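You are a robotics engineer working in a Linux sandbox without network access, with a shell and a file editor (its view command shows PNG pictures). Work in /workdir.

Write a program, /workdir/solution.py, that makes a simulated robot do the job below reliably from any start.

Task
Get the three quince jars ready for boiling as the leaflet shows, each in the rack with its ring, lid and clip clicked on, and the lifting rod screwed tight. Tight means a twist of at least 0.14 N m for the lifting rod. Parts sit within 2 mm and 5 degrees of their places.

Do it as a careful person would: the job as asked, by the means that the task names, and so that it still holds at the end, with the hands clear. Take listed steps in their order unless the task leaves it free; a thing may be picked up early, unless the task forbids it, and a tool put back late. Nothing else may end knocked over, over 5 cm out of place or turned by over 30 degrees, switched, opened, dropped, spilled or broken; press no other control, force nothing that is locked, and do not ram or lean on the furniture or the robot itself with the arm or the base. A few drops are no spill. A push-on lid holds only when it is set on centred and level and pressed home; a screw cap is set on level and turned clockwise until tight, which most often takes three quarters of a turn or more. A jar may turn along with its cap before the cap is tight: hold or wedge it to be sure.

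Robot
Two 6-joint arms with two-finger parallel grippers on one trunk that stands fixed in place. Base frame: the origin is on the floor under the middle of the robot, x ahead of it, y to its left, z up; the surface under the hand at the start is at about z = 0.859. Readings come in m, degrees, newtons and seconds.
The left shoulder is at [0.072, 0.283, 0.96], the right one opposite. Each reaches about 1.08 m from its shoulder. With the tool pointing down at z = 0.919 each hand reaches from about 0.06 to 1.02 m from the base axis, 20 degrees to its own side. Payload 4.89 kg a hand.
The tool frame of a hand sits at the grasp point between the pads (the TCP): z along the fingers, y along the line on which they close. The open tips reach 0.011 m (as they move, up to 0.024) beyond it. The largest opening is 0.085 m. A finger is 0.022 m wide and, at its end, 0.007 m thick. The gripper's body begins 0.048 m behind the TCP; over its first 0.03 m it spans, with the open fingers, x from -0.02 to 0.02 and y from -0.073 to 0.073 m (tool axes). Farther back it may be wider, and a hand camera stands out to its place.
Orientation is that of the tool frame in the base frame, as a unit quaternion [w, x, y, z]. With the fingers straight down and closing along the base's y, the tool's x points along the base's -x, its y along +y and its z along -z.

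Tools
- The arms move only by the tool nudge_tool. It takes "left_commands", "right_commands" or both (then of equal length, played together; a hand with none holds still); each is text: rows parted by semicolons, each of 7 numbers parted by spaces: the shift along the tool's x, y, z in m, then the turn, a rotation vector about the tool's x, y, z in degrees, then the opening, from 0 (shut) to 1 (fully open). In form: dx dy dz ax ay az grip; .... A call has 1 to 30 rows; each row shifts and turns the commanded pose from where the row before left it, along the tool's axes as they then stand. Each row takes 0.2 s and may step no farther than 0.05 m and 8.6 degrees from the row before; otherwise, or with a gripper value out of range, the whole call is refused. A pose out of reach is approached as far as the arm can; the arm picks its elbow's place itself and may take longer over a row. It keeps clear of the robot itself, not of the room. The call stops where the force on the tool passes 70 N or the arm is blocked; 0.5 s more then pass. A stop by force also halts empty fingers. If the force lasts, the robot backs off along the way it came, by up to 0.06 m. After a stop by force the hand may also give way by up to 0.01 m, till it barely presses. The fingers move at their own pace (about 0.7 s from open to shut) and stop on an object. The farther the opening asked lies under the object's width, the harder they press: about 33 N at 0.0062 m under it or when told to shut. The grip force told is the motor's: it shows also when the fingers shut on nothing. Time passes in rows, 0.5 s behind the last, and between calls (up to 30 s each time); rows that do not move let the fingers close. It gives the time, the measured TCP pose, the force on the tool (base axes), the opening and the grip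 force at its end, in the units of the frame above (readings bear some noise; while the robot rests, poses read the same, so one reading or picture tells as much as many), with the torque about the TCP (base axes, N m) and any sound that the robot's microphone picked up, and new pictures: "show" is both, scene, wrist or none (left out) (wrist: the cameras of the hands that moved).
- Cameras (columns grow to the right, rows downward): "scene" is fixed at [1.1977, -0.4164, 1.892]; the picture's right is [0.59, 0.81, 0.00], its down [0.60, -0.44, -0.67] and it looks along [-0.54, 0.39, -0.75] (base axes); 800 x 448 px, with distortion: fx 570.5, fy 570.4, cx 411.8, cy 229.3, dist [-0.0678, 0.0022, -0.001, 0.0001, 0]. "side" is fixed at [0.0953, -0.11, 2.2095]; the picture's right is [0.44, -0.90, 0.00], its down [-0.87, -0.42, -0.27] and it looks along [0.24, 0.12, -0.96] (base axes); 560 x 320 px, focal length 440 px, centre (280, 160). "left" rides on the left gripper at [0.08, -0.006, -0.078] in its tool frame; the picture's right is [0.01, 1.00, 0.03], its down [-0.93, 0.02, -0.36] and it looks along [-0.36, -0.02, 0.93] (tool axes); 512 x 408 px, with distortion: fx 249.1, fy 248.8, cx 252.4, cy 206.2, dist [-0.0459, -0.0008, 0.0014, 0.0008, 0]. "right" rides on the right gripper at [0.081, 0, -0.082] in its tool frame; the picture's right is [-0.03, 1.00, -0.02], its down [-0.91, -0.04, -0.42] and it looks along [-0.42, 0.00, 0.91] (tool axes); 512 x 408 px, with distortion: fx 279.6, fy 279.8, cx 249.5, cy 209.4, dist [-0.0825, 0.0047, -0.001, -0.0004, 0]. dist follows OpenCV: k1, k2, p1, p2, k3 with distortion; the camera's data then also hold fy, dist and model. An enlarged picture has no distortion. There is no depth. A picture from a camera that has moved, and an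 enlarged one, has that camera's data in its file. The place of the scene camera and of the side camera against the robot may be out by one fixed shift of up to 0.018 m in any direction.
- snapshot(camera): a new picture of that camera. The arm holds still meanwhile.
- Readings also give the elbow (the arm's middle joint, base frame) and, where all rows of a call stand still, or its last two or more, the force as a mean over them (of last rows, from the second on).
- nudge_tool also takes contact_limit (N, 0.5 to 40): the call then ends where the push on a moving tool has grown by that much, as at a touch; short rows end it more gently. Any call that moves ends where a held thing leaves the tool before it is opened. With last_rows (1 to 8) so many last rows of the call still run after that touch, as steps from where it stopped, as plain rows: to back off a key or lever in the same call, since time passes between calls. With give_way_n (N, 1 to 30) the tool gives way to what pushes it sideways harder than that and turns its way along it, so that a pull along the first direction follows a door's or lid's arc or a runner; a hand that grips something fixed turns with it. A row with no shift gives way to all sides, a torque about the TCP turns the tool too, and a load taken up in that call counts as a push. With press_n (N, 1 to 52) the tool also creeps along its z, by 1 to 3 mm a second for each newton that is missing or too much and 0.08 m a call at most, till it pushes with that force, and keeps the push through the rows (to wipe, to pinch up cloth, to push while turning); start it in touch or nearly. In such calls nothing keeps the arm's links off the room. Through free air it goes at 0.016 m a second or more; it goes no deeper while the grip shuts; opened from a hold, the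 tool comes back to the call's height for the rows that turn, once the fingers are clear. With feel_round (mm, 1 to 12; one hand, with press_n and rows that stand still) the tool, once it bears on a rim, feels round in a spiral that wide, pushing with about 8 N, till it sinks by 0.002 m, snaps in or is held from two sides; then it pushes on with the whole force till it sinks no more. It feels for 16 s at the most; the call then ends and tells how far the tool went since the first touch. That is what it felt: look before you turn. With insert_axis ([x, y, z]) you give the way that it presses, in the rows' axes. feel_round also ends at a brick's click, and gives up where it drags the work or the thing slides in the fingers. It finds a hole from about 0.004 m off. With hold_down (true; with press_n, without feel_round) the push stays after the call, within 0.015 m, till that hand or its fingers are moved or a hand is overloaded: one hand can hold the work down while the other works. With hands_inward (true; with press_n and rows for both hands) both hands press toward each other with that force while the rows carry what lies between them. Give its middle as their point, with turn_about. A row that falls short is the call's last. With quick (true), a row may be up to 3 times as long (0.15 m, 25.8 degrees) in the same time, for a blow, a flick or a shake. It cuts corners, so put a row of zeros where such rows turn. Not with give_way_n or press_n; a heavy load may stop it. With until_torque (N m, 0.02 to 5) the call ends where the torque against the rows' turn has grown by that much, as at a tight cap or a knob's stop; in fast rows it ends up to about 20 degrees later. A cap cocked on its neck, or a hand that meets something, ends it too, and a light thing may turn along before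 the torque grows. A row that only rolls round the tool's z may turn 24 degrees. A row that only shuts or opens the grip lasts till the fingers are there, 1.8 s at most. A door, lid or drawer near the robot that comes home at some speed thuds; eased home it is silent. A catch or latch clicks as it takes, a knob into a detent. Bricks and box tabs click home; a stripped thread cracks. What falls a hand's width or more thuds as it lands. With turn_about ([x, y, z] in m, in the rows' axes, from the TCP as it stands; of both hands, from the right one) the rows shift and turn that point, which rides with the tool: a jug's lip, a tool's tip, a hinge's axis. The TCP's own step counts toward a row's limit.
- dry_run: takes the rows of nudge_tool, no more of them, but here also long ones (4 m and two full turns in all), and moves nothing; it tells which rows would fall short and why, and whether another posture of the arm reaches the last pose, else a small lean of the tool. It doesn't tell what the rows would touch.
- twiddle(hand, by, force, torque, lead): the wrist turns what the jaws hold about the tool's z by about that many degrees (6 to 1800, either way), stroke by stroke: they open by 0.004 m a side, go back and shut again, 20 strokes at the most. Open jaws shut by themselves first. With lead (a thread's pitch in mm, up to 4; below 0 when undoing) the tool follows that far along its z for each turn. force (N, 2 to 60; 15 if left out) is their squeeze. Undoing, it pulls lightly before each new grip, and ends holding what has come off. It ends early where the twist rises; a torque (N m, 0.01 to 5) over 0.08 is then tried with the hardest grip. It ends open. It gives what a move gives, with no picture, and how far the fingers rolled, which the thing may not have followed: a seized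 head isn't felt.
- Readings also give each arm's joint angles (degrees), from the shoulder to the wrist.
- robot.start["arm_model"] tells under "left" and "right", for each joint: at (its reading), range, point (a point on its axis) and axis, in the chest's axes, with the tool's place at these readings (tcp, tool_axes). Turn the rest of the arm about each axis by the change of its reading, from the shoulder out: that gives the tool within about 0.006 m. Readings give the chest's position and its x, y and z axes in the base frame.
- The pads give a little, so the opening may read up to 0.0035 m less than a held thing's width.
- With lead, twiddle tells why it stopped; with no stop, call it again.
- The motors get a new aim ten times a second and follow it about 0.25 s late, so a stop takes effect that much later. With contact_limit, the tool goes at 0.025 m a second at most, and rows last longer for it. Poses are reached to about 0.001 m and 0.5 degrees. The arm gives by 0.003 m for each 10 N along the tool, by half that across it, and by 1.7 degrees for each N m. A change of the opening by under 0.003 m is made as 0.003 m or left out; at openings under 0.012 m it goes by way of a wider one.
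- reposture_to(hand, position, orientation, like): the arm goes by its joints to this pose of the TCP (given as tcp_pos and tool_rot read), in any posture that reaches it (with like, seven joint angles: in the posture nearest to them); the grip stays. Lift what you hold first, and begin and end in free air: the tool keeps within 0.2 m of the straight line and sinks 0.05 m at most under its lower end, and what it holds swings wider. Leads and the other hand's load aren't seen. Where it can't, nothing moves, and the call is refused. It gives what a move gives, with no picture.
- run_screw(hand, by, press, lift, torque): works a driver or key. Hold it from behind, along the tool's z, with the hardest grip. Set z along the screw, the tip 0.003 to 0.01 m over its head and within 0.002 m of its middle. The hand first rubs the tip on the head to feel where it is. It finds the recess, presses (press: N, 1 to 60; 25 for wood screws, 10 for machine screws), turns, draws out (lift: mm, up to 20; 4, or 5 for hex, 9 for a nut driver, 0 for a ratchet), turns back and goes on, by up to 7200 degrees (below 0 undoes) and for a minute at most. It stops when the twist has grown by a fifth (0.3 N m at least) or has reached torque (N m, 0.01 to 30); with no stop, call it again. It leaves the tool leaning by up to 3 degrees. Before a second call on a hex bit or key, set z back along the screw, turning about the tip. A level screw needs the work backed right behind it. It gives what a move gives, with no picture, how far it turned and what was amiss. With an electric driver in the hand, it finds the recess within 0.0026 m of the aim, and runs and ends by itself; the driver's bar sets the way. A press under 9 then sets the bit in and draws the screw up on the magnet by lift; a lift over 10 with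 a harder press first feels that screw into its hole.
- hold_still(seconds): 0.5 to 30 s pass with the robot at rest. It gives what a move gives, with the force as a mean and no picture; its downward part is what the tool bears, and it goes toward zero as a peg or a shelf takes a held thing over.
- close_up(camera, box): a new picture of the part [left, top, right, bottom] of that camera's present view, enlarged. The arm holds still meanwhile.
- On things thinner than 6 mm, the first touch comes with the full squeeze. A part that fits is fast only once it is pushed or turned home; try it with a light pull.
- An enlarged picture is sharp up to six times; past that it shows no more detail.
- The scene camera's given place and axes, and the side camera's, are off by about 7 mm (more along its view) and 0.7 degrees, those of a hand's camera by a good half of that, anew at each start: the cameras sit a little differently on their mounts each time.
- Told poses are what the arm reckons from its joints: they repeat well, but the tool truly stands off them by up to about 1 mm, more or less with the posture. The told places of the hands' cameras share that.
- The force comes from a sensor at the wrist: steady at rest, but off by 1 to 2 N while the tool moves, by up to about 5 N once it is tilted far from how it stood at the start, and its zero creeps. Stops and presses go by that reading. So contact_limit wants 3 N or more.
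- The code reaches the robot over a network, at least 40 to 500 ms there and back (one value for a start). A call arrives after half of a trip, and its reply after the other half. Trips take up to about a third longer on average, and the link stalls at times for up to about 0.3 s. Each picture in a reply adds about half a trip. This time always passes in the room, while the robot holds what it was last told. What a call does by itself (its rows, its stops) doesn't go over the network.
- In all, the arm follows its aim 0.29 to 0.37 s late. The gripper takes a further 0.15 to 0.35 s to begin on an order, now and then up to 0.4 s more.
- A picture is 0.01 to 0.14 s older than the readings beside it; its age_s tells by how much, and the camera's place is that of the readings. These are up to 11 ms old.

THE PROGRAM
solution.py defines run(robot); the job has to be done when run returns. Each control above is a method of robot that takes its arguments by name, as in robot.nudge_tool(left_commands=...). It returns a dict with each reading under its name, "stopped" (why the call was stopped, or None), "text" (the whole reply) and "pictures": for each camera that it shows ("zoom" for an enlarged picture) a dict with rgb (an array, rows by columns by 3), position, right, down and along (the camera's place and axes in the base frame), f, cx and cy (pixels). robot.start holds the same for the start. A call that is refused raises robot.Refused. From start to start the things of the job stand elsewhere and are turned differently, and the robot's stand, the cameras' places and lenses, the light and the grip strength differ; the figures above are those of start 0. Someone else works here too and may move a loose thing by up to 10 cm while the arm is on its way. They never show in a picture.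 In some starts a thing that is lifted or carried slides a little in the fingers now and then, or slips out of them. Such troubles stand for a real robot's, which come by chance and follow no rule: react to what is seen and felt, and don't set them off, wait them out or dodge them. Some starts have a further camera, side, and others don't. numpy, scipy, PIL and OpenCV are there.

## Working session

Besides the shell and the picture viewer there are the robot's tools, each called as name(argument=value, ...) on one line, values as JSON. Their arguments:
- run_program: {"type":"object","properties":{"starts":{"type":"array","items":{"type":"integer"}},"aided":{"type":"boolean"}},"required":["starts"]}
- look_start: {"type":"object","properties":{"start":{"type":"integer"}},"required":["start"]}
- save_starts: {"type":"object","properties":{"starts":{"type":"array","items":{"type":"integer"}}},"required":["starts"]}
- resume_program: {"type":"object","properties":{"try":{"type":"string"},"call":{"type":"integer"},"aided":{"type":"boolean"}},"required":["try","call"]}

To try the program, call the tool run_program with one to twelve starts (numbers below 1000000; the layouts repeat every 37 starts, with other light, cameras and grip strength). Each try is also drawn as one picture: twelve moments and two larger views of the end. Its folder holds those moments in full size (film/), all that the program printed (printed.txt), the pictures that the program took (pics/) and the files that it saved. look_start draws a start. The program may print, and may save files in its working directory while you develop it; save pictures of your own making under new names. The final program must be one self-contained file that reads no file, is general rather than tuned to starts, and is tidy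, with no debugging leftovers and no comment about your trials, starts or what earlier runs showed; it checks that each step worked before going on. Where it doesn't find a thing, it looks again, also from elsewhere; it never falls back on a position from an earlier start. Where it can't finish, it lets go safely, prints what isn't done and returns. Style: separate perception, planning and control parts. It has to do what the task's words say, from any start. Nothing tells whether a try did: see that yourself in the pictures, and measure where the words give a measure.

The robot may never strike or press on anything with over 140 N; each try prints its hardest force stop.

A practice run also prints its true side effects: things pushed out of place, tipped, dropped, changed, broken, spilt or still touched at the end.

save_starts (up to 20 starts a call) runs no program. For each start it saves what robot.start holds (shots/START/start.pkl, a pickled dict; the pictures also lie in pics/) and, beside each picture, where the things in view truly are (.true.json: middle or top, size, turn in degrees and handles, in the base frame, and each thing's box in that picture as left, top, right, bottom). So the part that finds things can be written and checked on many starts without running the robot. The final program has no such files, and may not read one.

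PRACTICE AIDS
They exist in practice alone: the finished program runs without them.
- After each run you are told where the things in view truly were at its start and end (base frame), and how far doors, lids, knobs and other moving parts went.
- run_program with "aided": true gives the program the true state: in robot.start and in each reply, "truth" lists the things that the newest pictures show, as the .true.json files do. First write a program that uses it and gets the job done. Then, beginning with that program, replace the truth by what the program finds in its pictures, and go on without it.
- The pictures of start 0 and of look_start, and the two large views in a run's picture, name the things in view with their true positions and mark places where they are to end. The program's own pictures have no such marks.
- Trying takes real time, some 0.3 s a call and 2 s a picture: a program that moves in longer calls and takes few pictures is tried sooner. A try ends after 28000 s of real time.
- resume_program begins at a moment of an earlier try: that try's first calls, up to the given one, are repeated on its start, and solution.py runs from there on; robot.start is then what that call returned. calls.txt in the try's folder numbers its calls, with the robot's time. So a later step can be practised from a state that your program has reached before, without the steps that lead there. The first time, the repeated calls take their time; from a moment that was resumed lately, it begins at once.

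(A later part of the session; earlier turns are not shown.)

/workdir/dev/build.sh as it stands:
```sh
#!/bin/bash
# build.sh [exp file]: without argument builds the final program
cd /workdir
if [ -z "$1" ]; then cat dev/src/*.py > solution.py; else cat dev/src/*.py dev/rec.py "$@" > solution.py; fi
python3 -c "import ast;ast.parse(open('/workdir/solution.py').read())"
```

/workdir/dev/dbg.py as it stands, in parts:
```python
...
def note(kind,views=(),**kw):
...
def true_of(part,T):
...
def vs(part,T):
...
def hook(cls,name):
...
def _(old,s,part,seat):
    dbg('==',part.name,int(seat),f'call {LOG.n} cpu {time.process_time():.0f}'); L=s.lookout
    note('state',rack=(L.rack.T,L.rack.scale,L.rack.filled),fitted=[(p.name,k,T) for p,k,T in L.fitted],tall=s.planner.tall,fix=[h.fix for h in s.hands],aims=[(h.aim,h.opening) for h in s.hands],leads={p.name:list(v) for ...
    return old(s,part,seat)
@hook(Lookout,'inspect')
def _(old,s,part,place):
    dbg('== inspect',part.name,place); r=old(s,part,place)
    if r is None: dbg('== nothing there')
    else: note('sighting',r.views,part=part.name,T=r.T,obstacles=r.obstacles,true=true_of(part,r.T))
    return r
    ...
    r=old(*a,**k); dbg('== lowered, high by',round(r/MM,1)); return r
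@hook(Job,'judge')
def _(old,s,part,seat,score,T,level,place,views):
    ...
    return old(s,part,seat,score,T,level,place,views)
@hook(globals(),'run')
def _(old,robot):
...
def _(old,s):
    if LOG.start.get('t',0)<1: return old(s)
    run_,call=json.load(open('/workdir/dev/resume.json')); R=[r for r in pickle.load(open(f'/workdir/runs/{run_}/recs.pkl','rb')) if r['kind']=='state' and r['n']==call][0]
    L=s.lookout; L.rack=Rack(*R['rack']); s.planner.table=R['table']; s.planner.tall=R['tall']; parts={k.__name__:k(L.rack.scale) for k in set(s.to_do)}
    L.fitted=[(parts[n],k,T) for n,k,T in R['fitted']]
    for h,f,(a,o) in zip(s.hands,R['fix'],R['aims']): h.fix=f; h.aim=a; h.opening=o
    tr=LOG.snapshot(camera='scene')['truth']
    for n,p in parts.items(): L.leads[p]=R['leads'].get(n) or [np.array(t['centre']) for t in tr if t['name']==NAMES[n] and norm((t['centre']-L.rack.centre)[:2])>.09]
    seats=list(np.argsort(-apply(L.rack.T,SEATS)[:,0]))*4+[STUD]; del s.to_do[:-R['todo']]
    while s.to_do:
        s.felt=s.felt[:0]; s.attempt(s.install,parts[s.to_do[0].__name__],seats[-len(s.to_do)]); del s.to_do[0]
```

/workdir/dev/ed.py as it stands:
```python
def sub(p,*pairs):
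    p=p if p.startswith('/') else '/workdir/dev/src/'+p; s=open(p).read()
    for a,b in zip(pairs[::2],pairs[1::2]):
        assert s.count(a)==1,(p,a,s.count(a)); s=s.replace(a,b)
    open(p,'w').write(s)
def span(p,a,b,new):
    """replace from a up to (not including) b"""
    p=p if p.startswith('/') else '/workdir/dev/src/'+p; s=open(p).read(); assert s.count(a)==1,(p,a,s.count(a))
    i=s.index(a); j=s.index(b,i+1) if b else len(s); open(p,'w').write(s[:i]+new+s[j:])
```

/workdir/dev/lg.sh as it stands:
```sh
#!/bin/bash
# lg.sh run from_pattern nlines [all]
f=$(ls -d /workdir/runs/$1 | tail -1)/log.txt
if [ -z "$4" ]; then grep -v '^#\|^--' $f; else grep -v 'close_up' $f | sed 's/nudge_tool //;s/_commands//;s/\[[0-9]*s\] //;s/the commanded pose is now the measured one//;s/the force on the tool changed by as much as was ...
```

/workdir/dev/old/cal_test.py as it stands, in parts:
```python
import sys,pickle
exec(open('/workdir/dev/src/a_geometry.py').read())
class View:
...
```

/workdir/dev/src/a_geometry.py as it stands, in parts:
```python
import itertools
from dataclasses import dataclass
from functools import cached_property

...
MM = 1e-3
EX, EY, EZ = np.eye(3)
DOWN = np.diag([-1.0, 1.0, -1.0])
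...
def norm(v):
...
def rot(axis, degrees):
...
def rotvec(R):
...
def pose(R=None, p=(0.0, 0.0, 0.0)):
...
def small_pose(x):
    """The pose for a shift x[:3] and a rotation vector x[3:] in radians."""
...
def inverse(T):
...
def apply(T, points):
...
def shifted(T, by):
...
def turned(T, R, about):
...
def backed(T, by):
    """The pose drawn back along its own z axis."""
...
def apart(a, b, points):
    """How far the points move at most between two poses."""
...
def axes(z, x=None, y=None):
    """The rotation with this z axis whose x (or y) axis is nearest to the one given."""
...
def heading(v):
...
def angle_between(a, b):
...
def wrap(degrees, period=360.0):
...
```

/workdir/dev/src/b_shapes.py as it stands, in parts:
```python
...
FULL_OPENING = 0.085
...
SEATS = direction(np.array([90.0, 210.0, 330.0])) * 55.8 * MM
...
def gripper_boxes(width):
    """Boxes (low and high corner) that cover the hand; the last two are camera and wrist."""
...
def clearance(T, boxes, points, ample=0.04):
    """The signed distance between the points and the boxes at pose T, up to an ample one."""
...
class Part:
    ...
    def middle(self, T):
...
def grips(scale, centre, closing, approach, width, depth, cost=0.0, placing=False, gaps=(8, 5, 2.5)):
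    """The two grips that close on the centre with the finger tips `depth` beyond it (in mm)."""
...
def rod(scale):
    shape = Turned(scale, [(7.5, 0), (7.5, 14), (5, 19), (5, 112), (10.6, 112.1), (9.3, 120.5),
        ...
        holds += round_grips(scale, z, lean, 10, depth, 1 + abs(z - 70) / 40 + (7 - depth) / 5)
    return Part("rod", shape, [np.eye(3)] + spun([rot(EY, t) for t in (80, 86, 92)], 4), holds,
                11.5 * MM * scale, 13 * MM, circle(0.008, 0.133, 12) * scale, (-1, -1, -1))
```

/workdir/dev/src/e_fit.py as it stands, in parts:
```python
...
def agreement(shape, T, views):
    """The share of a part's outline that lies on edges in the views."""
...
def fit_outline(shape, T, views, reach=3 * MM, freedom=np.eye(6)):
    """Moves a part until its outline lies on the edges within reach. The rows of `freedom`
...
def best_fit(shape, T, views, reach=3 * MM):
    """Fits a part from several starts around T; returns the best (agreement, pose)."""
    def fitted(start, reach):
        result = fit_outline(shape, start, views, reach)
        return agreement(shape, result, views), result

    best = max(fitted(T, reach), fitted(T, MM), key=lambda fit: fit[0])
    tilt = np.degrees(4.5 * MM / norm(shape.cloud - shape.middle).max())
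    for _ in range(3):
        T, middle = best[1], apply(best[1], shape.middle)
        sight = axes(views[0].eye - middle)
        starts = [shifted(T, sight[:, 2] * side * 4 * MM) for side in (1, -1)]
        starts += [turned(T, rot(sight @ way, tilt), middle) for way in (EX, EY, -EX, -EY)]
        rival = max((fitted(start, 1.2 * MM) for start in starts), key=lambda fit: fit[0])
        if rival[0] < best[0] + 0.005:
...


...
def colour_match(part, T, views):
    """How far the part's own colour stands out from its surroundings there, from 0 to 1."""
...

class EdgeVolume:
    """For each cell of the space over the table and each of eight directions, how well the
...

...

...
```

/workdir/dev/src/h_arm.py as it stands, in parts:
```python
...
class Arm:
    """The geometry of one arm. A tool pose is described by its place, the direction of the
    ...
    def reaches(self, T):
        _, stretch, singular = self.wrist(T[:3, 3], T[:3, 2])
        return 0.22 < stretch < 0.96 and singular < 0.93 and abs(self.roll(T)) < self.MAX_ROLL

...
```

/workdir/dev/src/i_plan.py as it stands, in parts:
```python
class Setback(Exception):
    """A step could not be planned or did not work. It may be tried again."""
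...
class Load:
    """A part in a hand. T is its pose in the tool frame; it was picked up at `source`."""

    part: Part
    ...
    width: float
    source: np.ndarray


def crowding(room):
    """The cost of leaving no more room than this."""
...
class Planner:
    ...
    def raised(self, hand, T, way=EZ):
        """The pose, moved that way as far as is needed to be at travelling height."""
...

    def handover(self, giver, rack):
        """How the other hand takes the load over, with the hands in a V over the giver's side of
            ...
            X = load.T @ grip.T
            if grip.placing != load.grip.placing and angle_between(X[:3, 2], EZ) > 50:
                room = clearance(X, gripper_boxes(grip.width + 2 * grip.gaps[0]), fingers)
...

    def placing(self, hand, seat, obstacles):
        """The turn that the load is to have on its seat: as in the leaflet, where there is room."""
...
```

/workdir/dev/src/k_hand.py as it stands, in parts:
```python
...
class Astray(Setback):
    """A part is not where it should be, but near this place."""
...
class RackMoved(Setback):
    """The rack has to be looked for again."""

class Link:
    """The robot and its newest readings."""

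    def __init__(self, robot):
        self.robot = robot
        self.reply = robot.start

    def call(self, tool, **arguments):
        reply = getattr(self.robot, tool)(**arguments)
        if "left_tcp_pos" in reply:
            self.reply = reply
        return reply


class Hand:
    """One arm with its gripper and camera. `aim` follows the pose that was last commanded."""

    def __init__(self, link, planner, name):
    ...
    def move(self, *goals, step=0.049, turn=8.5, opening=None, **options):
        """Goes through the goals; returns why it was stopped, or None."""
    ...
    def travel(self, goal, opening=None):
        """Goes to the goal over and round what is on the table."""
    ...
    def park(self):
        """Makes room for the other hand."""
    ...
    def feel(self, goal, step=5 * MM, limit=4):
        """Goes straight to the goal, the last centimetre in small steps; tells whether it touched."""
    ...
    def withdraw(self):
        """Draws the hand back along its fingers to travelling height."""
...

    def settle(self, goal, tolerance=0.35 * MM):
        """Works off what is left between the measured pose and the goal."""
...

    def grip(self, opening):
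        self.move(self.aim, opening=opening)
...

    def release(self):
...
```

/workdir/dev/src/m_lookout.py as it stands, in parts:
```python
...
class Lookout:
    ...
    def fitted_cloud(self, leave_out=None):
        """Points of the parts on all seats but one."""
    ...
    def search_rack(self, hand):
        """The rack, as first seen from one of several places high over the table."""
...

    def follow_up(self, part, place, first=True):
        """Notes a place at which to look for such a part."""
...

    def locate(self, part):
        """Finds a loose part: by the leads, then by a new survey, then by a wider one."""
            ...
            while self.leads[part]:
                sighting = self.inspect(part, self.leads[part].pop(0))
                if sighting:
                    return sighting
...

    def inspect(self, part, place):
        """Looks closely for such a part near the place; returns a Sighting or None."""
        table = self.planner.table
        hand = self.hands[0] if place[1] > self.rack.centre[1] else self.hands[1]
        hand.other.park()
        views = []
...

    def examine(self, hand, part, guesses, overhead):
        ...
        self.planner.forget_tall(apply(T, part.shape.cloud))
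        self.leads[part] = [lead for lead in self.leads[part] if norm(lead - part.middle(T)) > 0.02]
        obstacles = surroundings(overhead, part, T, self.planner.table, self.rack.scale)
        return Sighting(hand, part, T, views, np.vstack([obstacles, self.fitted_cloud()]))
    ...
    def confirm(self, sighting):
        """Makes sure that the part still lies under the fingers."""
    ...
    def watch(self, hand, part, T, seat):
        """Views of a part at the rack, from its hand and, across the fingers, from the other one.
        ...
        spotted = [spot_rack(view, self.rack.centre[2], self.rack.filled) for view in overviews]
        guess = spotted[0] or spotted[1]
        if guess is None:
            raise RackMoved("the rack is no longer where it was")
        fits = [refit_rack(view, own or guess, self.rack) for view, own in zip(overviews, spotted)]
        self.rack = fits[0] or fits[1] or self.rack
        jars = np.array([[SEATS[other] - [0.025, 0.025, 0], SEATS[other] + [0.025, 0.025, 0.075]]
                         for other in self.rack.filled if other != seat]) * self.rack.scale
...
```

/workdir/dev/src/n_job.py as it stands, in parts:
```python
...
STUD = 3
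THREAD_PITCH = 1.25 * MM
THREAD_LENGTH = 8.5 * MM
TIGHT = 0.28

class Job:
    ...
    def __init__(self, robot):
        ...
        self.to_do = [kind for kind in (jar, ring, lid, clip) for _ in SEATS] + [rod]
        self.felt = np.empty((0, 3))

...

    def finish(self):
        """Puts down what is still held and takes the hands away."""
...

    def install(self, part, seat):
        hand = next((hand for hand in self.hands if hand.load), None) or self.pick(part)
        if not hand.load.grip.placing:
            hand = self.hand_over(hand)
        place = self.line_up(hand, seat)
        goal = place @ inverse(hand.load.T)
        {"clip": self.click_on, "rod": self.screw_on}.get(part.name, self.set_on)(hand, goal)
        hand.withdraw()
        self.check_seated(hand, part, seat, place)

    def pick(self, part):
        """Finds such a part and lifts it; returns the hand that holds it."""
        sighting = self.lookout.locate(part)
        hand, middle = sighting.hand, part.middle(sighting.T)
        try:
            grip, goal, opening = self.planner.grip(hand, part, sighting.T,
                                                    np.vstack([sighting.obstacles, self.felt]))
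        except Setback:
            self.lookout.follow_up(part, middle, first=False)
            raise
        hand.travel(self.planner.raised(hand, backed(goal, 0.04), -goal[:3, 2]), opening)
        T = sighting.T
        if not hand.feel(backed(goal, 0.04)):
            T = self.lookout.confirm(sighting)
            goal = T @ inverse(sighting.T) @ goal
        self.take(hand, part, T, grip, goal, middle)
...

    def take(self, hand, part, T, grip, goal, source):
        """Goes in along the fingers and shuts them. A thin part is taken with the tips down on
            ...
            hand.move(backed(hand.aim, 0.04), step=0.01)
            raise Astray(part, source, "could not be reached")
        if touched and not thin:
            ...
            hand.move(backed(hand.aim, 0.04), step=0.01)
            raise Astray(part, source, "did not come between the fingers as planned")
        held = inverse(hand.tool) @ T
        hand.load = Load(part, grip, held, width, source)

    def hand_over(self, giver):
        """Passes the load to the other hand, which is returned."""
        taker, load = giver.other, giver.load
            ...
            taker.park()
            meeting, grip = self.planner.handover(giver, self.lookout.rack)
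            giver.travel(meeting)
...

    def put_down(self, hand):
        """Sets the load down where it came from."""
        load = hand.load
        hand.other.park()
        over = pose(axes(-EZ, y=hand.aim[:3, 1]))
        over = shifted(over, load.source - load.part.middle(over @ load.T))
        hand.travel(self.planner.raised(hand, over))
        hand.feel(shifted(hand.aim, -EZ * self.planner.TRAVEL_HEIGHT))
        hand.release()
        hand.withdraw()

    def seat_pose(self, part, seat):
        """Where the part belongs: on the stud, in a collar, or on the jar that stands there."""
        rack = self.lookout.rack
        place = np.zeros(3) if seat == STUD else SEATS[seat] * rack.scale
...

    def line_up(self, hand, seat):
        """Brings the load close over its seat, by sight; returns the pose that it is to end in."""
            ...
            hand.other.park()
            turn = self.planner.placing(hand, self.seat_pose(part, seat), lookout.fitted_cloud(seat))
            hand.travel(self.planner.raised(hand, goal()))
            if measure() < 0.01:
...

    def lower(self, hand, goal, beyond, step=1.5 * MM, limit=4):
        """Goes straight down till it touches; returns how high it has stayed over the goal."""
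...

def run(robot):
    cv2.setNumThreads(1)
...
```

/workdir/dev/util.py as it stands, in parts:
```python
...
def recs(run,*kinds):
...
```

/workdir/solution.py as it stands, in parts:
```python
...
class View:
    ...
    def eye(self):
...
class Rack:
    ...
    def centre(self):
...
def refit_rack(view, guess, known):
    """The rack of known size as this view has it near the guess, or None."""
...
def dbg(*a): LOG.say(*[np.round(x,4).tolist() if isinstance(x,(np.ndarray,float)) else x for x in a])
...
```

```bash
cd /workdir && python3 - <<'E'
import sys; sys.path.insert(0,'dev')
from ed import *
sub('h_arm.py','0.22 < stretch < 0.96','0.22 < stretch < 0.985')
sub('b_shapes.py','for t in (80, 86, 92)], 4)','for t in (74, 80, 86, 92, 98)], 4)')
sub('e_fit.py','''    def fitted(start, reach):
        result = fit_outline(shape, start, views, reach)
        return agreement(shape, result, views), result
''','''    def fitted(start, reach):
        result = fit_outline(shape, start, views, reach)
        if shape.round:
            result = pose(axes(result[:3, 2], x=T[:3, 0]), result[:3, 3])
        return agreement(shape, result, views), result
''','''        T, middle = best[1], apply(best[1], shape.middle)
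        sight = axes(views[0].eye - middle)
        starts = [shifted(T, sight[:, 2] * side * 4 * MM) for side in (1, -1)]
        starts += [turned(T, rot(sight @ way, tilt), middle) for way in (EX, EY, -EX, -EY)]
''','''        middle = apply(best[1], shape.middle)
        sight = axes(views[0].eye - middle)
        starts = [shifted(best[1], sight[:, 2] * side * 4 * MM) for side in (1, -1)]
        starts += [turned(best[1], rot(sight @ way, tilt), middle) for way in (EX, EY, -EX, -EY)]
''','''class EdgeVolume:''','''def seated(part, place, views):
    """The pose of a part that sits level at about this place, or None if none does."""
    score, T = best_fit(part.shape, place, views)
    offset = part.middle(T) - part.middle(place)
    if (score < 0.45 or norm(offset[:2]) > 2.5 * MM or abs(offset[2]) > 2 * MM
            or angle_between(T[:3, 2], EZ) > 5 or colour_match(part, T, views) < 0.2):
        return None
    return fit_outline(part.shape, place, views, 2 * MM, np.eye(6)[:2])


class EdgeVolume:''')
sub('i_plan.py','''    """A part in a hand. T is its pose in the tool frame; it was picked up at `source`."""
''','''    """A part in a hand. T is its pose in the tool frame, and `source` the pose that it lay in."""
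''','''    source: np.ndarray
''','''    source: np.ndarray
    setbacks: int = 0
''','''    def handover(self, giver, rack):''','''    def handover(self, giver, placing, rack):''',
'if grip.placing != load.grip.placing and','if grip.placing == placing and')
span('i_plan.py','    def placing(self, hand, seat, obstacles):',None,'''    def placing(self, hand, load, seat, obstacles):
        """The turn that this hand would give the load on its seat, as (cost, turn or None).
        Where there is room and reach, it is that of the leaflet."""
        grip = load.grip if load.grip.placing else load.part.grips[0]
        tool = inverse(load.T) if load.grip.placing else grip.T
        boxes = gripper_boxes(grip.width + 2 * grip.gaps[0])
        rise = self.table + self.TRAVEL_HEIGHT - apply(seat, load.part.shape.cloud)[:, 2].min()
        options = [(np.inf, None)]
        for yaw in range(0, 360, 5):
            turn = pose(rot(EZ, yaw))
            goal = seat @ turn @ tool
            roll = abs(hand.arm.roll(goal))
            if roll < 167 and hand.arm.reaches(goal) and hand.arm.reaches(shifted(goal, EZ * rise)):
                room = min(clearance(goal, boxes, obstacles), clearance(goal, boxes, self.tall) - 0.012)
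                if room > 2 * MM:
                    cost = abs(wrap(yaw, load.part.period)) / 5 + crowding(room) + roll / 200
                    options.append((cost, turn))
        return min(options, key=lambda option: option[0])
''')
span('k_hand.py','class Link:','class Hand:','''class Link:
    """The robot, its newest readings, and whether it has heard something click."""

    def __init__(self, robot):
        self.robot = robot
        self.reply = robot.start
        self.clicked = False

    def call(self, tool, **arguments):
        reply = getattr(self.robot, tool)(**arguments)
        if "left_tcp_pos" in reply:
            self.reply = reply
        self.clicked |= bool(re.search(r"heard.*(snap|click)", reply["text"]))
        return reply


''')
sub('a_geometry.py','import itertools\n','import itertools\nimport re\n')
span('k_hand.py','    def settle(','    def grip(','''    def settle(self, goal):
        """Works off what is left between the measured pose and the goal."""
        for _ in range(3):
            miss = inverse(self.tool) @ goal
            shift, turn = miss[:3, 3], rotvec(miss[:3, :3])
            if norm(shift[:2]) < 0.55 * MM and norm(turn) < 0.5:
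                return
            self.move(self.aim @ small_pose(0.6 * np.r_[shift, np.radians(turn)]))

    def press_till_click(self):
        """Pushes along the fingers, harder and harder; tells whether something has clicked."""
        for force in (15, 25, 35, 44, 52):
            if not self.link.clicked:
                self.move(*[self.aim] * 5, press_n=force)
        return self.link.clicked

    def twiddle(self, **options):
        """Turns what stands between the fingers, stroke by stroke; returns why it was stopped."""
        stopped = self.link.call("twiddle", hand=self.name, **options)["stopped"]
        self.aim, self.opening = self.tool, self.width
        return stopped

''')
sub('m_lookout.py','''                sighting = self.inspect(part, self.leads[part].pop(0))
''','''                place = self.leads[part].pop(0)
                sighting = self.inspect(min(self.hands, key=lambda hand: norm(hand.arm.base - place)), part, place)
''','''    def inspect(self, part, place):''','''    def inspect(self, hand, part, place):''',
'''        hand = self.hands[0] if place[1] > self.rack.centre[1] else self.hands[1]
''','','''        guess = spotted[0] or spotted[1]
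        if guess is None:
            raise RackMoved("the rack is no longer where it was")
        fits = [refit_rack(view, own or guess, self.rack) for view, own in zip(overviews, spotted)]
        self.rack = fits[0] or fits[1] or self.rack
''','''        guess = spotted[0] or spotted[1] or self.rack
        fits = [refit_rack(view, own or guess, self.rack) for view, own in zip(overviews, spotted)]
        rack = fits[0] or fits[1]
        if rack is None or not any(spotted) and apart(rack.T, self.rack.T, SEATS) > 2.5 * MM:
            raise RackMoved("the rack is no longer where it was")
        self.rack = rack
''')
span('n_job.py','        self.felt = np.empty((0, 3))','    def finish(self):','''        self.seats = []
        self.felt = np.empty((0, 3))
        self.unchecked = None

    def work(self):
        self.attempt(self.lookout.scan_room)
        for hand in self.hands:
            self.attempt(self.lookout.calibrate, hand)
        rack = self.lookout.rack
        parts = {kind: kind(rack.scale) for kind in set(self.to_do)}
        reaches = [norm(apply(rack.T, SEATS) - hand.arm.base) for hand in self.hands]
        self.seats = list(np.argsort(-np.max(reaches, 0)))
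        seats = itertools.cycle(self.seats)
        while self.to_do:
            kind = self.to_do[0]
            self.felt = self.felt[:0]
            self.attempt(self.install, parts[kind], STUD if kind is rod else next(seats))
            del self.to_do[0]

    def attempt(self, step, *arguments):
        """Does a step, and after a setback gets clear and tries it again."""
        setback = None
        for _ in range(self.TRIES):
            try:
                for hand in self.hands:
                    hand.withdraw()
                if isinstance(setback, RackMoved):
                    free = min(self.hands, key=lambda hand: bool(hand.load))
                    self.lookout.rack = self.lookout.search_rack(free)
                return step(*arguments)
            except Missing:
                raise
            except Setback as latest:
                setback = latest
                print(f"Trying again: {setback}.")
            if isinstance(setback, Astray):
                self.lookout.follow_up(setback.part, setback.place)
            if self.holder:
                self.holder.load.setbacks += 1
        raise Setback("too many tries have failed")

    @property
    def holder(self):
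        return next((hand for hand in self.hands if hand.load), None)

''')
span('n_job.py','    def install(self, part, seat):','    def take(self','''    def install(self, part, seat):
        if self.holder and self.holder.load.setbacks > 1:
            raise Astray(part, self.put_down(self.holder), "needs a new grip")
        if not self.unchecked:
            hand = self.pass_on(self.holder or self.pick(self.lookout.locate(part)), seat)
            place = self.line_up(hand, seat)
            {"clip": self.click_on, "rod": self.screw_on}.get(part.name, self.set_on)(hand, place)
            self.unchecked = hand, inverse(self.lookout.rack.T) @ place
            hand.withdraw()
        self.check_seated(part, seat)

    def pick(self, sighting):
        """Lifts the part; returns the hand that holds it."""
        hand, part, T = sighting.hand, sighting.part, sighting.T
        self.lookout.follow_up(part, part.middle(T), first=False)
        grip, goal, opening = self.planner.grip(hand, part, T, np.vstack([sighting.obstacles, self.felt]))
        hand.travel(self.planner.raised(hand, backed(goal, 0.04), -goal[:3, 2]), opening)
        if not hand.feel(backed(goal, 0.04)):
            T = self.lookout.confirm(sighting)
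        self.take(hand, part, T, grip, T @ inverse(sighting.T) @ goal, T)
        self.lookout.strike_off(part, part.middle(T))
        hand.withdraw()
        return hand

''')
sub('n_job.py','raise Astray(part, source, "could not be reached")','raise Astray(part, part.middle(T), "could not be reached")',
'raise Astray(part, source, "did not come','raise Astray(part, part.middle(T), "did not come',
'''        held = inverse(hand.tool) @ T
        hand.load = Load(part, grip, held, width, source)

    def hand_over(self, giver):
''','''        hand.load = Load(part, grip, inverse(hand.tool) @ T, width, source)

    def pass_on(self, hand, seat):
        """Gets the load into a grip in which it can be fitted, in a hand that reaches the seat;
        returns that hand."""
        fitter = hand if hand.load.grip.placing else hand.other
        own, other = (self.plan_placing(one, hand.load, seat)[0] for one in (fitter, fitter.other))
        if other + 5 < own and seat != self.seats[-1]:
            fitter = fitter.other
        while hand is not fitter or not hand.load.grip.placing:
            if not hand.load.grip.placing:
                hand = self.hand_over(hand, placing=seat != STUD or hand.other is fitter)
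            elif seat == STUD:
                hand = self.hand_over(hand, placing=False)
            else:
                hand = self.relay(hand)
        return hand

    def relay(self, giver):
        """Passes the load to the other hand by way of the nearest seat, which is filled last."""
        part = giver.load.part
        place = self.line_up(giver, self.seats[-1])
        self.set_on(giver, place)
        self.lookout.follow_up(part, part.middle(place))
        giver.withdraw()
        sighting = self.lookout.inspect(giver.other, part, part.middle(place))
        if sighting is None:
            raise Astray(part, part.middle(place), "has not stayed where it was set down")
        return self.pick(sighting)

    def hand_over(self, giver, placing):
''','self.planner.handover(giver, self.lookout.rack)','self.planner.handover(giver, placing, self.lookout.rack)')
span('n_job.py','    def put_down(self, hand):','    def seat_pose','''    def put_down(self, hand):
        """Sets the load down where it came from, and as it lay if the grip allows; returns that place."""
        load, place = hand.load, hand.load.part.middle(hand.load.source)
        goal = load.source @ inverse(load.T)
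        if goal[2, 2] > -0.6 or not hand.arm.reaches(goal):
            goal = pose(DOWN, place - load.part.middle(pose(DOWN) @ load.T))
        hand.other.park()
        hand.travel(self.planner.raised(hand, goal))
        hand.feel(shifted(hand.aim, -EZ * (self.planner.TRAVEL_HEIGHT + 2 * MM)))
        hand.release()
        hand.withdraw()
        return place

''')
sub('n_job.py','''    def line_up(self, hand, seat):''','''    def plan_placing(self, hand, load, seat):
        place = self.seat_pose(load.part, seat)
        return self.planner.placing(hand, load, place, self.lookout.fitted_cloud(seat))

    def line_up(self, hand, seat):''','''            turn = self.planner.placing(hand, self.seat_pose(part, seat), lookout.fitted_cloud(seat))
''','''            turn = self.plan_placing(hand, load, seat)[1]
            if turn is None:
                raise Setback(f"there is no room to fit the {part.name}")
''')
span('n_job.py','    def lower(self, hand, goal','def run(robot)','''    def lower(self, hand, place, beyond, step=1.5 * MM):
        """Goes straight down till it touches; returns how high the load has stayed over its place."""
        def height():
            return (hand.tool @ load.T)[2, 3] - place[2, 3]

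        load = hand.load
        hand.move(shifted(hand.aim, -EZ * (height() + beyond)), step=step, contact_limit=4)
        return height()

    def set_on(self, hand, place):
        part = hand.load.part
        if self.lower(hand, place, (0.5 if part.name == "ring" else 3) * MM) > 3 * MM:
            raise Setback(f"the {part.name} does not go down on its seat")
        hand.release()

    def click_on(self, hand, place):
        """Presses the clip home as it is held, and failing that with the tips of the shut fingers."""
        part, self.link.clicked = hand.load.part, False
        if self.lower(hand, place, 2 * MM) > 6 * MM:
            raise Setback("the clip does not go down over the lid")
        hand.press_till_click()
        hand.release()
        if not self.link.clicked:
            hand.move(backed(hand.aim, 0.025))
            hand.grip(0)
            hand.feel(backed(hand.aim, -0.025), MM)
            if not hand.press_till_click():
                raise Astray(part, part.middle(place), "does not click on")

    def screw_on(self, hand, place):
        """Starts the thread with the rod still held, tries it with a light pull, takes a new grip
        right over the stud and turns till the twist rises."""
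        load, stud = hand.load, place[:3, 3]
        if abs(self.lower(hand, place, -5 * MM, MM) - THREAD_LENGTH) > 2.5 * MM:
            raise Setback("the rod does not come to stand on the stud")
        hand.move(*(shifted(turned(hand.aim, rot(-EZ, turn), stud), -EZ * THREAD_PITCH * turn / 360)
                    for turn in np.arange(0, hand.arm.roll(hand.aim) + Arm.MAX_ROLL, 8)))
        if not hand.feel(shifted(hand.aim, EZ * 5 * MM), 0.5 * MM, 3):
            dbg("!! the rod's thread has not caught")
            self.lower(hand, place, -5 * MM, MM)
        hand.release()
        hand.move(pose(axes(-EZ, x=hand.aim[:3, 0]), stud + EZ * (load.grip.T[2, 3] + THREAD_LENGTH)))
        hand.settle(hand.aim)
        for _ in range(6):
            if "torque" in (hand.twiddle(by=1080, lead=THREAD_PITCH / MM, torque=TIGHT) or ""):
                return
        raise Astray(load.part, load.part.middle(place), "does not get tight")

    def check_seated(self, part, seat):
        """Looks whether the part that was let go has stayed in its place, and notes it as fitted.
        Clips and the rod have shown that by their click and their twist."""
        lookout, (hand, place) = self.lookout, self.unchecked
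        filled = tuple({other for _, other, _ in lookout.fitted})
        if part.name not in ("clip", "rod"):
            lookout.rack.filled = tuple({*filled, seat})
            hand.grip(FULL_OPENING)
            views = lookout.watch(hand, part, lookout.rack.T @ place, seat)
            T = seated(part, lookout.rack.T @ place, views)
            if T is None:
                self.unchecked, lookout.rack.filled = None, filled
                raise Astray(part, part.middle(lookout.rack.T @ place), "does not sit right")
            place = inverse(lookout.rack.T) @ T
        self.unchecked = None
        lookout.fitted.append((part, seat, place))


''')
span('m_lookout.py','    def follow_up(','    def locate(','''    def strike_off(self, part, place):
        """Drops the leads to this place."""
        self.leads[part] = [lead for lead in self.leads.get(part, []) if norm(lead - place) > 0.02]

    def follow_up(self, part, place, first=True):
        """Notes a place at which to look for such a part."""
        self.strike_off(part, place)
        self.leads[part].insert(0 if first else len(self.leads[part]), place)

''')
sub('m_lookout.py','''        self.leads[part] = [lead for lead in self.leads[part] if norm(lead - part.middle(T)) > 0.02]
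''','')
D='/workdir/dev/dbg.py'
sub(D,'''def _(old,s,part,place):
    dbg('== inspect',part.name,place); r=old(s,part,place)''','''def _(old,s,hand,part,place):
    dbg('== inspect',hand.name,part.name,place); r=old(s,hand,part,place)''',
"seats=list(np.argsort(-apply(L.rack.T,SEATS)[:,0]))*4+[STUD];","s.seats=R['seats']; seats=s.seats*4+[STUD];","todo=len(s.to_do),","todo=len(s.to_do),seats=s.seats,")
span(D,"@hook(Job,'judge')","@hook(globals(),'run')",'''@hook(globals(),'seated')
def _(old,part,place,views):
    t=true_of(part,place); score,T=best_fit(part.shape,place,views); r=old(part,place,views)
    dbg('== SEATED',part.name,r is not None,f'free {score:.2f}',np.round((part.middle(T)-part.middle(place))/MM,1),f'{angle_between(T[:3,2],EZ):.0f}deg col {colour_match(part,T,views):.2f}','| place',vs(part,place)); note('seated',views,part=part.name,T=T,place=place,true=t)
    return r
@hook(Job,'plan_placing')
def _(old,s,hand,load,seat):
    c,t=old(s,hand,load,seat); dbg('-- placing',hand.name,float(c),None if t is None else round(heading(t[:3,0]))); return c,t
@hook(Job,'relay')
def _(old,s,g): dbg('== relay'); return old(s,g)
''')
E
dev/build.sh dev/dbg.py && python3 -m pyflakes solution.py 2>/dev/null | head; grep -n "lowered" runs/017_*/log.txt | awk '{print $NF}' | tr '\n' ' '
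```

```text
0.1 0.2 0.1 0.5 0.8 1.0 -0.6 -0.6 -0.6 1.5 1.6 1.4 7.8 -0.2 -0.1 -0.1 0.7 0.7 0.6 -0.5 -0.7 -0.4 1.5 1.3 1.5 6.0 0.1 0.2 0.3 0.8 1.0 0.5 -0.4 -0.2 0.0 2.1 1.9 1.6 8.0 
```

```bash
cd /workdir && for s in 0 2; do W=250 dev/lg.sh 017_start$s '== rod' 400 all | grep -B6 -A4 lowered | sed "s/{'hand.*0.28}//"; python3 -c "
import sys; sys.path.insert(0,'dev')
from util import *
r=recs('017_start$s','seated')[-1]; print(r['scale'],r['table'],r['true']['centre'],r['place'][:3,3])"; done
```

```text
#975 t=1902.2 {'right': 1} p=[0.5463,0.115,1.0379] F=[1.4,-0.6,-0.8] M=[0.09,0.17,-0.03] w=0.0308 ff=32.3
#976 t=1903.5 {'right': 1} p=[0.5456,0.1141,1.0366] F=[1.1,0.0,-0.4] M=[0.04,0.15,-0.03] w=0.0308 ff=32.2
#977 t=1904.7 {'right': 1} p=[0.5457,0.1156,1.0377] F=[1.2,-0.4,-0.8] M=[0.08,0.17,-0.03] w=0.0308 ff=32.4
#978 t=1905.9 {'right': 1} p=[0.5456,0.1138,1.037] F=[1.2,0.1,-0.3] M=[0.01,0.17,-0.01] w=0.0308 ff=32.2
#979 t=1907.2 {'right': 1} p=[0.5451,0.1147,1.038] F=[1.3,-0.2,-0.6] M=[0.05,0.17,-0.03] w=0.0308 ff=32.5
#980 t=1910.0 {'right': 11,'contact_limit': 4} p=[0.5459,0.1147,1.0301] F=[4.2,-0.5,0.6] M=[0.11,0.28,0.01] w=0.0308 ff=32.7 STOP: stopped in row 9 (right hand): touch; the commanded pose now lies on the row's line,as far along as the tool got
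== lowered,high by 7.8
#981 t=1979.6 twiddle  p=[0.5449,0.114,1.0278] F=[0.9,0.2,0.0] M=[-0.02,0.12,-0.01] w=0.0456 ff=0.0 | fingers rolled: 1050.0 / strokes: 7
#982 t=2046.6 twiddle  p=[0.5452,0.1142,1.0263] F=[1.3,-0.4,0.0] M=[0.07,0.14,-0.03] w=0.0456 ff=0.0 | fingers rolled: 900.0 / strokes: 6
#983 t=2098.0 twiddle  p=[0.5444,0.1133,1.0259] F=[0.6,-0.2,-0.2] M=[0.04,0.1,-0.02] w=0.0456 ff=0.1 STOP: the twist at the wrist rose to the torque asked for | fingers rolled: 435.0 / strokes: 
#984 t=2099.9 {'right': 1} p=[0.5443,0.1133,1.0259] F=[0.9,-0.4,-0.2] M=[0.08,0.14,-0.02] w=0.0853 ff=0.0
0.974367743414345 0.8587057662942555 [0.544, 0.114, 0.949] [0.544 0.113 0.878]
#990 t=1615.8 {'right': 1} p=[0.6171,0.1068,1.0333] F=[-0.1,0.2,1.5] M=[-0.04,-0.03,0.0] w=0.0296 ff=29.6
#991 t=1616.7 {'right': 1} p=[0.6172,0.1066,1.0332] F=[-0.1,0.4,1.2] M=[-0.07,-0.04,0.0] w=0.0296 ff=30.2
#992 t=1617.7 {'right': 1} p=[0.6173,0.1079,1.0326] F=[0.5,0.1,1.1] M=[-0.03,0.05,0.0] w=0.0296 ff=29.6
#993 t=1618.7 {'right': 1} p=[0.6171,0.1065,1.0332] F=[0.8,0.4,0.7] M=[-0.09,0.08,-0.01] w=0.0296 ff=29.9
#994 t=1619.7 {'right': 1} p=[0.6179,0.1074,1.0323] F=[0.2,0.4,0.6] M=[-0.08,0.0,0.0] w=0.0296 ff=30.3
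#995 t=1622.5 {'right': 10,'contact_limit': 4} p=[0.6175,0.1067,1.0239] F=[-0.8,-1.4,2.5] M=[-0.1,0.09,0.01] w=0.0296 ff=30.2 STOP: stopped in row 10 (right hand): touch; the commanded pose now lies on the row's line,as far along as the tool got
== lowered,high by 6.0
#996 t=1690.9 twiddle  p=[0.6174,0.1067,1.0207] F=[0.9,0.8,1.8] M=[-0.13,0.11,0.01] w=0.0449 ff=0.1 | fingers rolled: 1050.0 / strokes: 7
#997 t=1765.6 twiddle  p=[0.6173,0.106,1.0185] F=[1.2,1.3,1.7] M=[-0.21,0.14,0.0] w=0.0449 ff=0.1 STOP: the twist at the wrist rose to the torque asked for | fingers rolled: 821.0 / strokes: 7 /
#998 t=1767.6 {'right': 1} p=[0.6173,0.106,1.0185] F=[1.5,1.0,1.4] M=[-0.16,0.2,0.0] w=0.0847 ff=0.0
-- rack 999 [-0.2,0.3,-0.2]
0.9437143041538698 0.8580597327147049 [0.617, 0.106, 0.946] [0.617 0.106 0.876]
```

```bash
cd /workdir && python3 - <<'E'
import sys; sys.path.insert(0,'dev')
from ed import *
sub('n_job.py','THREAD_LENGTH = 8.5 * MM\n','','''        if abs(self.lower(hand, place, -5 * MM, MM) - THREAD_LENGTH) > 2.5 * MM:
''','''        height = self.lower(hand, place, -2 * MM, MM)
        if not 3 * MM < height < 12 * MM:
''','self.lower(hand, place, -5 * MM, MM)','self.lower(hand, place, -2 * MM, MM)','load.grip.T[2, 3] + THREAD_LENGTH','load.grip.T[2, 3] + height')
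E
dev/build.sh dev/dbg.py
```

```text
(no output)
```

run_program(starts=[26,33,15,25], aided=true)

```text
start 26: the program ran to its end; ended at 1937 s after 964 calls; force stops 0; side effects: none; picture: runs/018_start26/film.png
truly, at the start (base frame, m): bottling rack middle [0.707, 0.122, 0.875], turned 6.0 degrees; bottling jar middle [0.574, 0.363, 0.909], turned -66.0 degrees; rubber ring middle [0.765, -0.03, 0.881], turned 22.0 degrees; glass lid middle [0.638, -0.032, 0.879], turned 97.0 degrees; bottling jar middle [0.652, 0.491, 0.909], turned 128.0 degrees; rubber ring middle [0.776, -0.116, 0.881], turned 28.0 degrees; glass lid middle [0.586, -0.107, 0.879], turned -17.0 degrees; bottling jar middle [0.643, 0.398, 0.909], turned -153.0 degrees; rubber ring middle [0.784, -0.203, 0.881], turned 26.0 degrees; glass lid middle [0.613, -0.261, 0.879], turned 58.0 degrees; spring clip middle [0.729, 0.56, 0.873], turned -109.0 degrees; spring clip middle [0.582, 0.469, 0.878], turned 23.0 degrees; spring clip middle [0.824, 0.381, 0.875], turned 128.0 degrees; lifting rod middle [0.563, 0.274, 0.878], turned -136.0 degrees; bottling rack right board middle [0.709, -0.122, 0.87], turned -84.0 degrees; bottling rack left board middle [0.667, 0.399, 0.881], turned -87.0 degrees
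truly, at the end (base frame, m): bottling rack middle [0.707, 0.122, 0.875], turned 6.0 degrees; bottling jar middle [0.661, 0.089, 0.905], turned -34.0 degrees; rubber ring middle [0.754, 0.105, 0.936], turned 120.0 degrees; glass lid middle [0.757, 0.099, 0.945], turned 120.0 degrees; bottling jar middle [0.758, 0.099, 0.905], turned 141.0 degrees; rubber ring middle [0.701, 0.183, 0.934], turned 95.0 degrees; glass lid middle [0.701, 0.177, 0.942], turned 5.0 degrees; bottling jar middle [0.701, 0.177, 0.905], turned -179.0 degrees; rubber ring middle [0.757, 0.104, 0.933], turned 93.0 degrees; glass lid middle [0.613, -0.262, 0.879], turned 57.0 degrees; spring clip middle [0.729, 0.56, 0.873], turned -109.0 degrees; spring clip middle [0.582, 0.469, 0.878], turned 23.0 degrees; spring clip middle [0.824, 0.381, 0.875], turned 128.0 degrees; lifting rod middle [0.562, 0.275, 0.878], turned 153.0 degrees; bottling rack left board middle [0.667, 0.399, 0.881], turned -87.0 degrees
Trying again: the lid does not sit right.
Trying again: the lid does not sit right.
Trying again: the lid does not sit right.
Trying again: the lid does not sit right.
Trying again: the lid does not sit right.
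Trying again: the lid does not sit right.
Trying again: the lid does not sit right.
Trying again: the lid does not sit right.
Giving up: too many tries have failed.
Not fitted: lid, lid, clip, clip, clip, rod

start 33: the program ran to its end; ended at 1803 s after 1026 calls; force stops 0; side effects: none; picture: runs/018_start33/film.png
truly, at the start (base frame, m): bottling rack middle [0.702, 0.094, 0.867], turned -179.0 degrees; bottling jar middle [0.491, 0.387, 0.898], turned 171.0 degrees; rubber ring middle [0.757, -0.082, 0.875], turned -178.0 degrees; glass lid middle [0.651, -0.084, 0.872], turned 169.0 degrees; bottling jar middle [0.707, 0.474, 0.898], turned -82.0 degrees; rubber ring middle [0.767, -0.171, 0.875], turned -161.0 degrees; glass lid middle [0.66, -0.169, 0.872], turned 139.0 degrees; bottling jar middle [0.809, 0.365, 0.887], turned 161.0 degrees; rubber ring middle [0.773, -0.267, 0.875], turned -170.0 degrees; glass lid middle [0.584, -0.21, 0.872], turned -87.0 degrees; spring clip middle [0.554, 0.486, 0.859], turned 19.0 degrees; spring clip middle [0.689, 0.373, 0.87], turned -48.0 degrees; spring clip middle [0.798, 0.305, 0.864], turned 93.0 degrees; lifting rod middle [0.525, 0.295, 0.872], turned 159.0 degrees; bottling rack left board middle [0.635, 0.345, 0.873], turned -76.0 degrees; bottling rack right board middle [0.7, -0.182, 0.864], turned -83.0 degrees
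truly, at the end (base frame, m): bottling rack middle [0.703, 0.094, 0.867], turned 172.0 degrees; bottling jar middle [0.696, 0.042, 0.895], turned 174.0 degrees; rubber ring middle [0.66, 0.12, 0.921], turned -96.0 degrees; glass lid middle [0.697, 0.042, 0.929], turned 172.0 degrees; bottling jar middle [0.661, 0.125, 0.895], turned -119.0 degrees; rubber ring middle [0.696, 0.036, 0.921], turned -97.0 degrees; glass lid middle [0.661, 0.125, 0.929], turned 148.0 degrees; bottling jar middle [0.751, 0.114, 0.895], turned 126.0 degrees; rubber ring middle [0.75, 0.109, 0.921], turned -96.0 degrees; glass lid middle [0.75, 0.114, 0.929], turned -92.0 degrees; spring clip middle [0.751, 0.114, 0.929], turned -7.0 degrees; spring clip middle [0.661, 0.125, 0.929], turned -7.0 degrees; spring clip middle [0.696, 0.042, 0.929], turned -6.0 degrees; lifting rod middle [0.703, 0.094, 0.939], turned 164.0 degrees; bottling rack left board middle [0.635, 0.345, 0.873], turned -76.0 degrees
Trying again: the jar is no longer where it was.
All three jars are closed in the rack, and the lifting rod is tight.

start 15: the program ran to its end; ended at 1773 s after 943 calls; force stops 0; side effects: none; picture: runs/018_start15/film.png
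truly, at the start (base frame, m): bottling rack middle [0.551, 0.078, 0.882], turned -95.0 degrees; bottling jar middle [0.413, 0.406, 0.914], turned 33.0 degrees; rubber ring middle [0.564, -0.104, 0.89], turned 5.0 degrees; glass lid middle [0.426, -0.085, 0.887], turned -85.0 degrees; bottling jar middle [0.554, 0.445, 0.914], turned 81.0 degrees; rubber ring middle [0.57, -0.195, 0.89], turned -173.0 degrees; glass lid middle [0.388, -0.219, 0.887], turned -64.0 degrees; bottling jar middle [0.487, 0.381, 0.914], turned -150.0 degrees; rubber ring middle [0.576, -0.286, 0.89], turned -2.0 degrees; glass lid middle [0.484, -0.297, 0.887], turned -41.0 degrees; spring clip middle [0.64, 0.392, 0.884], turned 25.0 degrees; spring clip middle [0.365, 0.465, 0.885], turned -11.0 degrees; spring clip middle [0.601, 0.271, 0.901], turned -153.0 degrees; lifting rod middle [0.539, 0.254, 0.948], turned -136.0 degrees; bottling rack right board middle [0.502, -0.197, 0.878], turned -88.0 degrees; bottling rack left board middle [0.491, 0.363, 0.888], turned -86.0 degrees
truly, at the end (base frame, m): bottling rack middle [0.551, 0.078, 0.882], turned -95.0 degrees; bottling jar middle [0.53, 0.126, 0.91], turned 18.0 degrees; rubber ring middle [0.526, 0.033, 0.938], turned -7.0 degrees; glass lid middle [0.604, 0.073, 0.946], turned -111.0 degrees; bottling jar middle [0.521, 0.034, 0.91], turned 76.0 degrees; rubber ring middle [0.535, 0.125, 0.938], turned -6.0 degrees; glass lid middle [0.53, 0.127, 0.946], turned -60.0 degrees; bottling jar middle [0.604, 0.073, 0.91], turned 174.0 degrees; rubber ring middle [0.61, 0.072, 0.938], turned -4.0 degrees; glass lid middle [0.521, 0.034, 0.946], turned -7.0 degrees; spring clip middle [0.53, 0.126, 0.946], turned 85.0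 degrees; spring clip middle [0.604, 0.073, 0.946], turned 84.0 degrees; spring clip middle [0.601, 0.271, 0.901], turned -153.0 degrees; lifting rod middle [0.539, 0.254, 0.948], turned -136.0 degrees; bottling rack left board middle [0.491, 0.363, 0.888], turned -86.0 degrees; juice glass middle [0.6, 0.558, 0.909], turned 66.0 degrees
truly, parts that move: fondue fork drawer slides from 0 (shut) to 361 (open) mm: 0 at the start, 0 to 0 on the way, 0 at the end; linen drawer slides from 0 (shut) to 361 (open) mm: 0 at the start, 0 to 0 on the way, 0 at the end
Trying again: there is no room to grip the clip.
Trying again: there is no room to grip the clip.
Trying again: there is no room to grip the clip.
Trying again: there is no room to grip the clip.
Trying again: there is no room to grip the clip.
Trying again: there is no room to grip the clip.
Trying again: there is no room to grip the clip.
Trying again: there is no room to grip the clip.
Trying again: there is no room to grip the clip.
Giving up: too many tries have failed.
Not fitted: clip, rod

start 25: the program ran to its end; ended at 869 s after 512 calls; force stops 0; side effects: none; picture: runs/018_start25/film.png
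truly, at the start (base frame, m): bottling rack middle [0.611, -0.044, 0.884], turned -106.0 degrees; bottling jar middle [0.651, 0.247, 0.916], turned -102.0 degrees; rubber ring middle [0.664, -0.238, 0.89], turned -175.0 degrees; glass lid middle [0.494, -0.273, 0.888], turned -9.0 degrees; bottling jar middle [0.515, 0.254, 0.916], turned 161.0 degrees; rubber ring middle [0.663, -0.335, 0.89], turned -177.0 degrees; glass lid middle [0.48, -0.372, 0.888], turned 71.0 degrees; bottling jar middle [0.839, 0.202, 0.896], turned -99.0 degrees; rubber ring middle [0.658, -0.433, 0.89], turned 162.0 degrees; glass lid middle [0.522, -0.43, 0.888], turned 0.0 degrees; spring clip middle [0.478, 0.099, 0.89], turned -106.0 degrees; spring clip middle [0.766, 0.296, 0.887], turned -94.0 degrees; spring clip middle [0.587, 0.183, 0.887], turned -169.0 degrees; lifting rod middle [0.551, 0.349, 0.889], turned 86.0 degrees; bottling rack left board middle [0.639, 0.218, 0.89], turned -101.0 degrees; bottling rack right board middle [0.595, -0.334, 0.879], turned -91.0 degrees
truly, at the end (base frame, m): bottling rack middle [0.611, -0.044, 0.884], turned -106.0 degrees; bottling jar middle [0.662, -0.059, 0.913], turned -128.0 degrees; rubber ring middle [0.664, -0.238, 0.89], turned -175.0 degrees; glass lid middle [0.494, -0.273, 0.888], turned -9.0 degrees; bottling jar middle [0.571, -0.081, 0.913], turned 160.0 degrees; rubber ring middle [0.577, -0.083, 0.941], turned -15.0 degrees; glass lid middle [0.48, -0.372, 0.888], turned 71.0 degrees; bottling jar middle [0.598, 0.009, 0.913], turned -52.0 degrees; rubber ring middle [0.667, -0.061, 0.941], turned -16.0 degrees; glass lid middle [0.522, -0.43, 0.888], turned 0.0 degrees; spring clip middle [0.478, 0.099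, 0.89], turned -105.0 degrees; spring clip middle [0.766, 0.296, 0.887], turned -94.0 degrees; spring clip middle [0.587, 0.183, 0.887], turned -169.0 degrees; lifting rod middle [0.549, 0.349, 0.889], turned 137.0 degrees; bottling rack right board middle [0.595, -0.334, 0.879], turned -91.0 degrees; raclette cheese slice middle [0.529, 0.648, 0.877]
truly, parts that move: fondue fork drawer slides from 0 (shut) to 361 (open) mm: 0 at the start, 0 to 0 on the way, 0 at the end; linen drawer slides from 0 (shut) to 361 (open) mm: 0 at the start, 0 to 0 on the way, 0 at the end
Trying again: there is no room to grip the ring.
Trying again: there is no room to grip the ring.
Trying again: there is no room to grip the ring.
Trying again: there is no room to grip the ring.
Trying again: there is no room to grip the ring.
Trying again: there is no room to grip the ring.
Trying again: there is no room to grip the ring.
Trying again: there is no room to grip the ring.
Trying again: there is no room to grip the ring.
Giving up: too many tries have failed.
Not fitted: ring, lid, lid, lid, clip, clip, clip, rod
```

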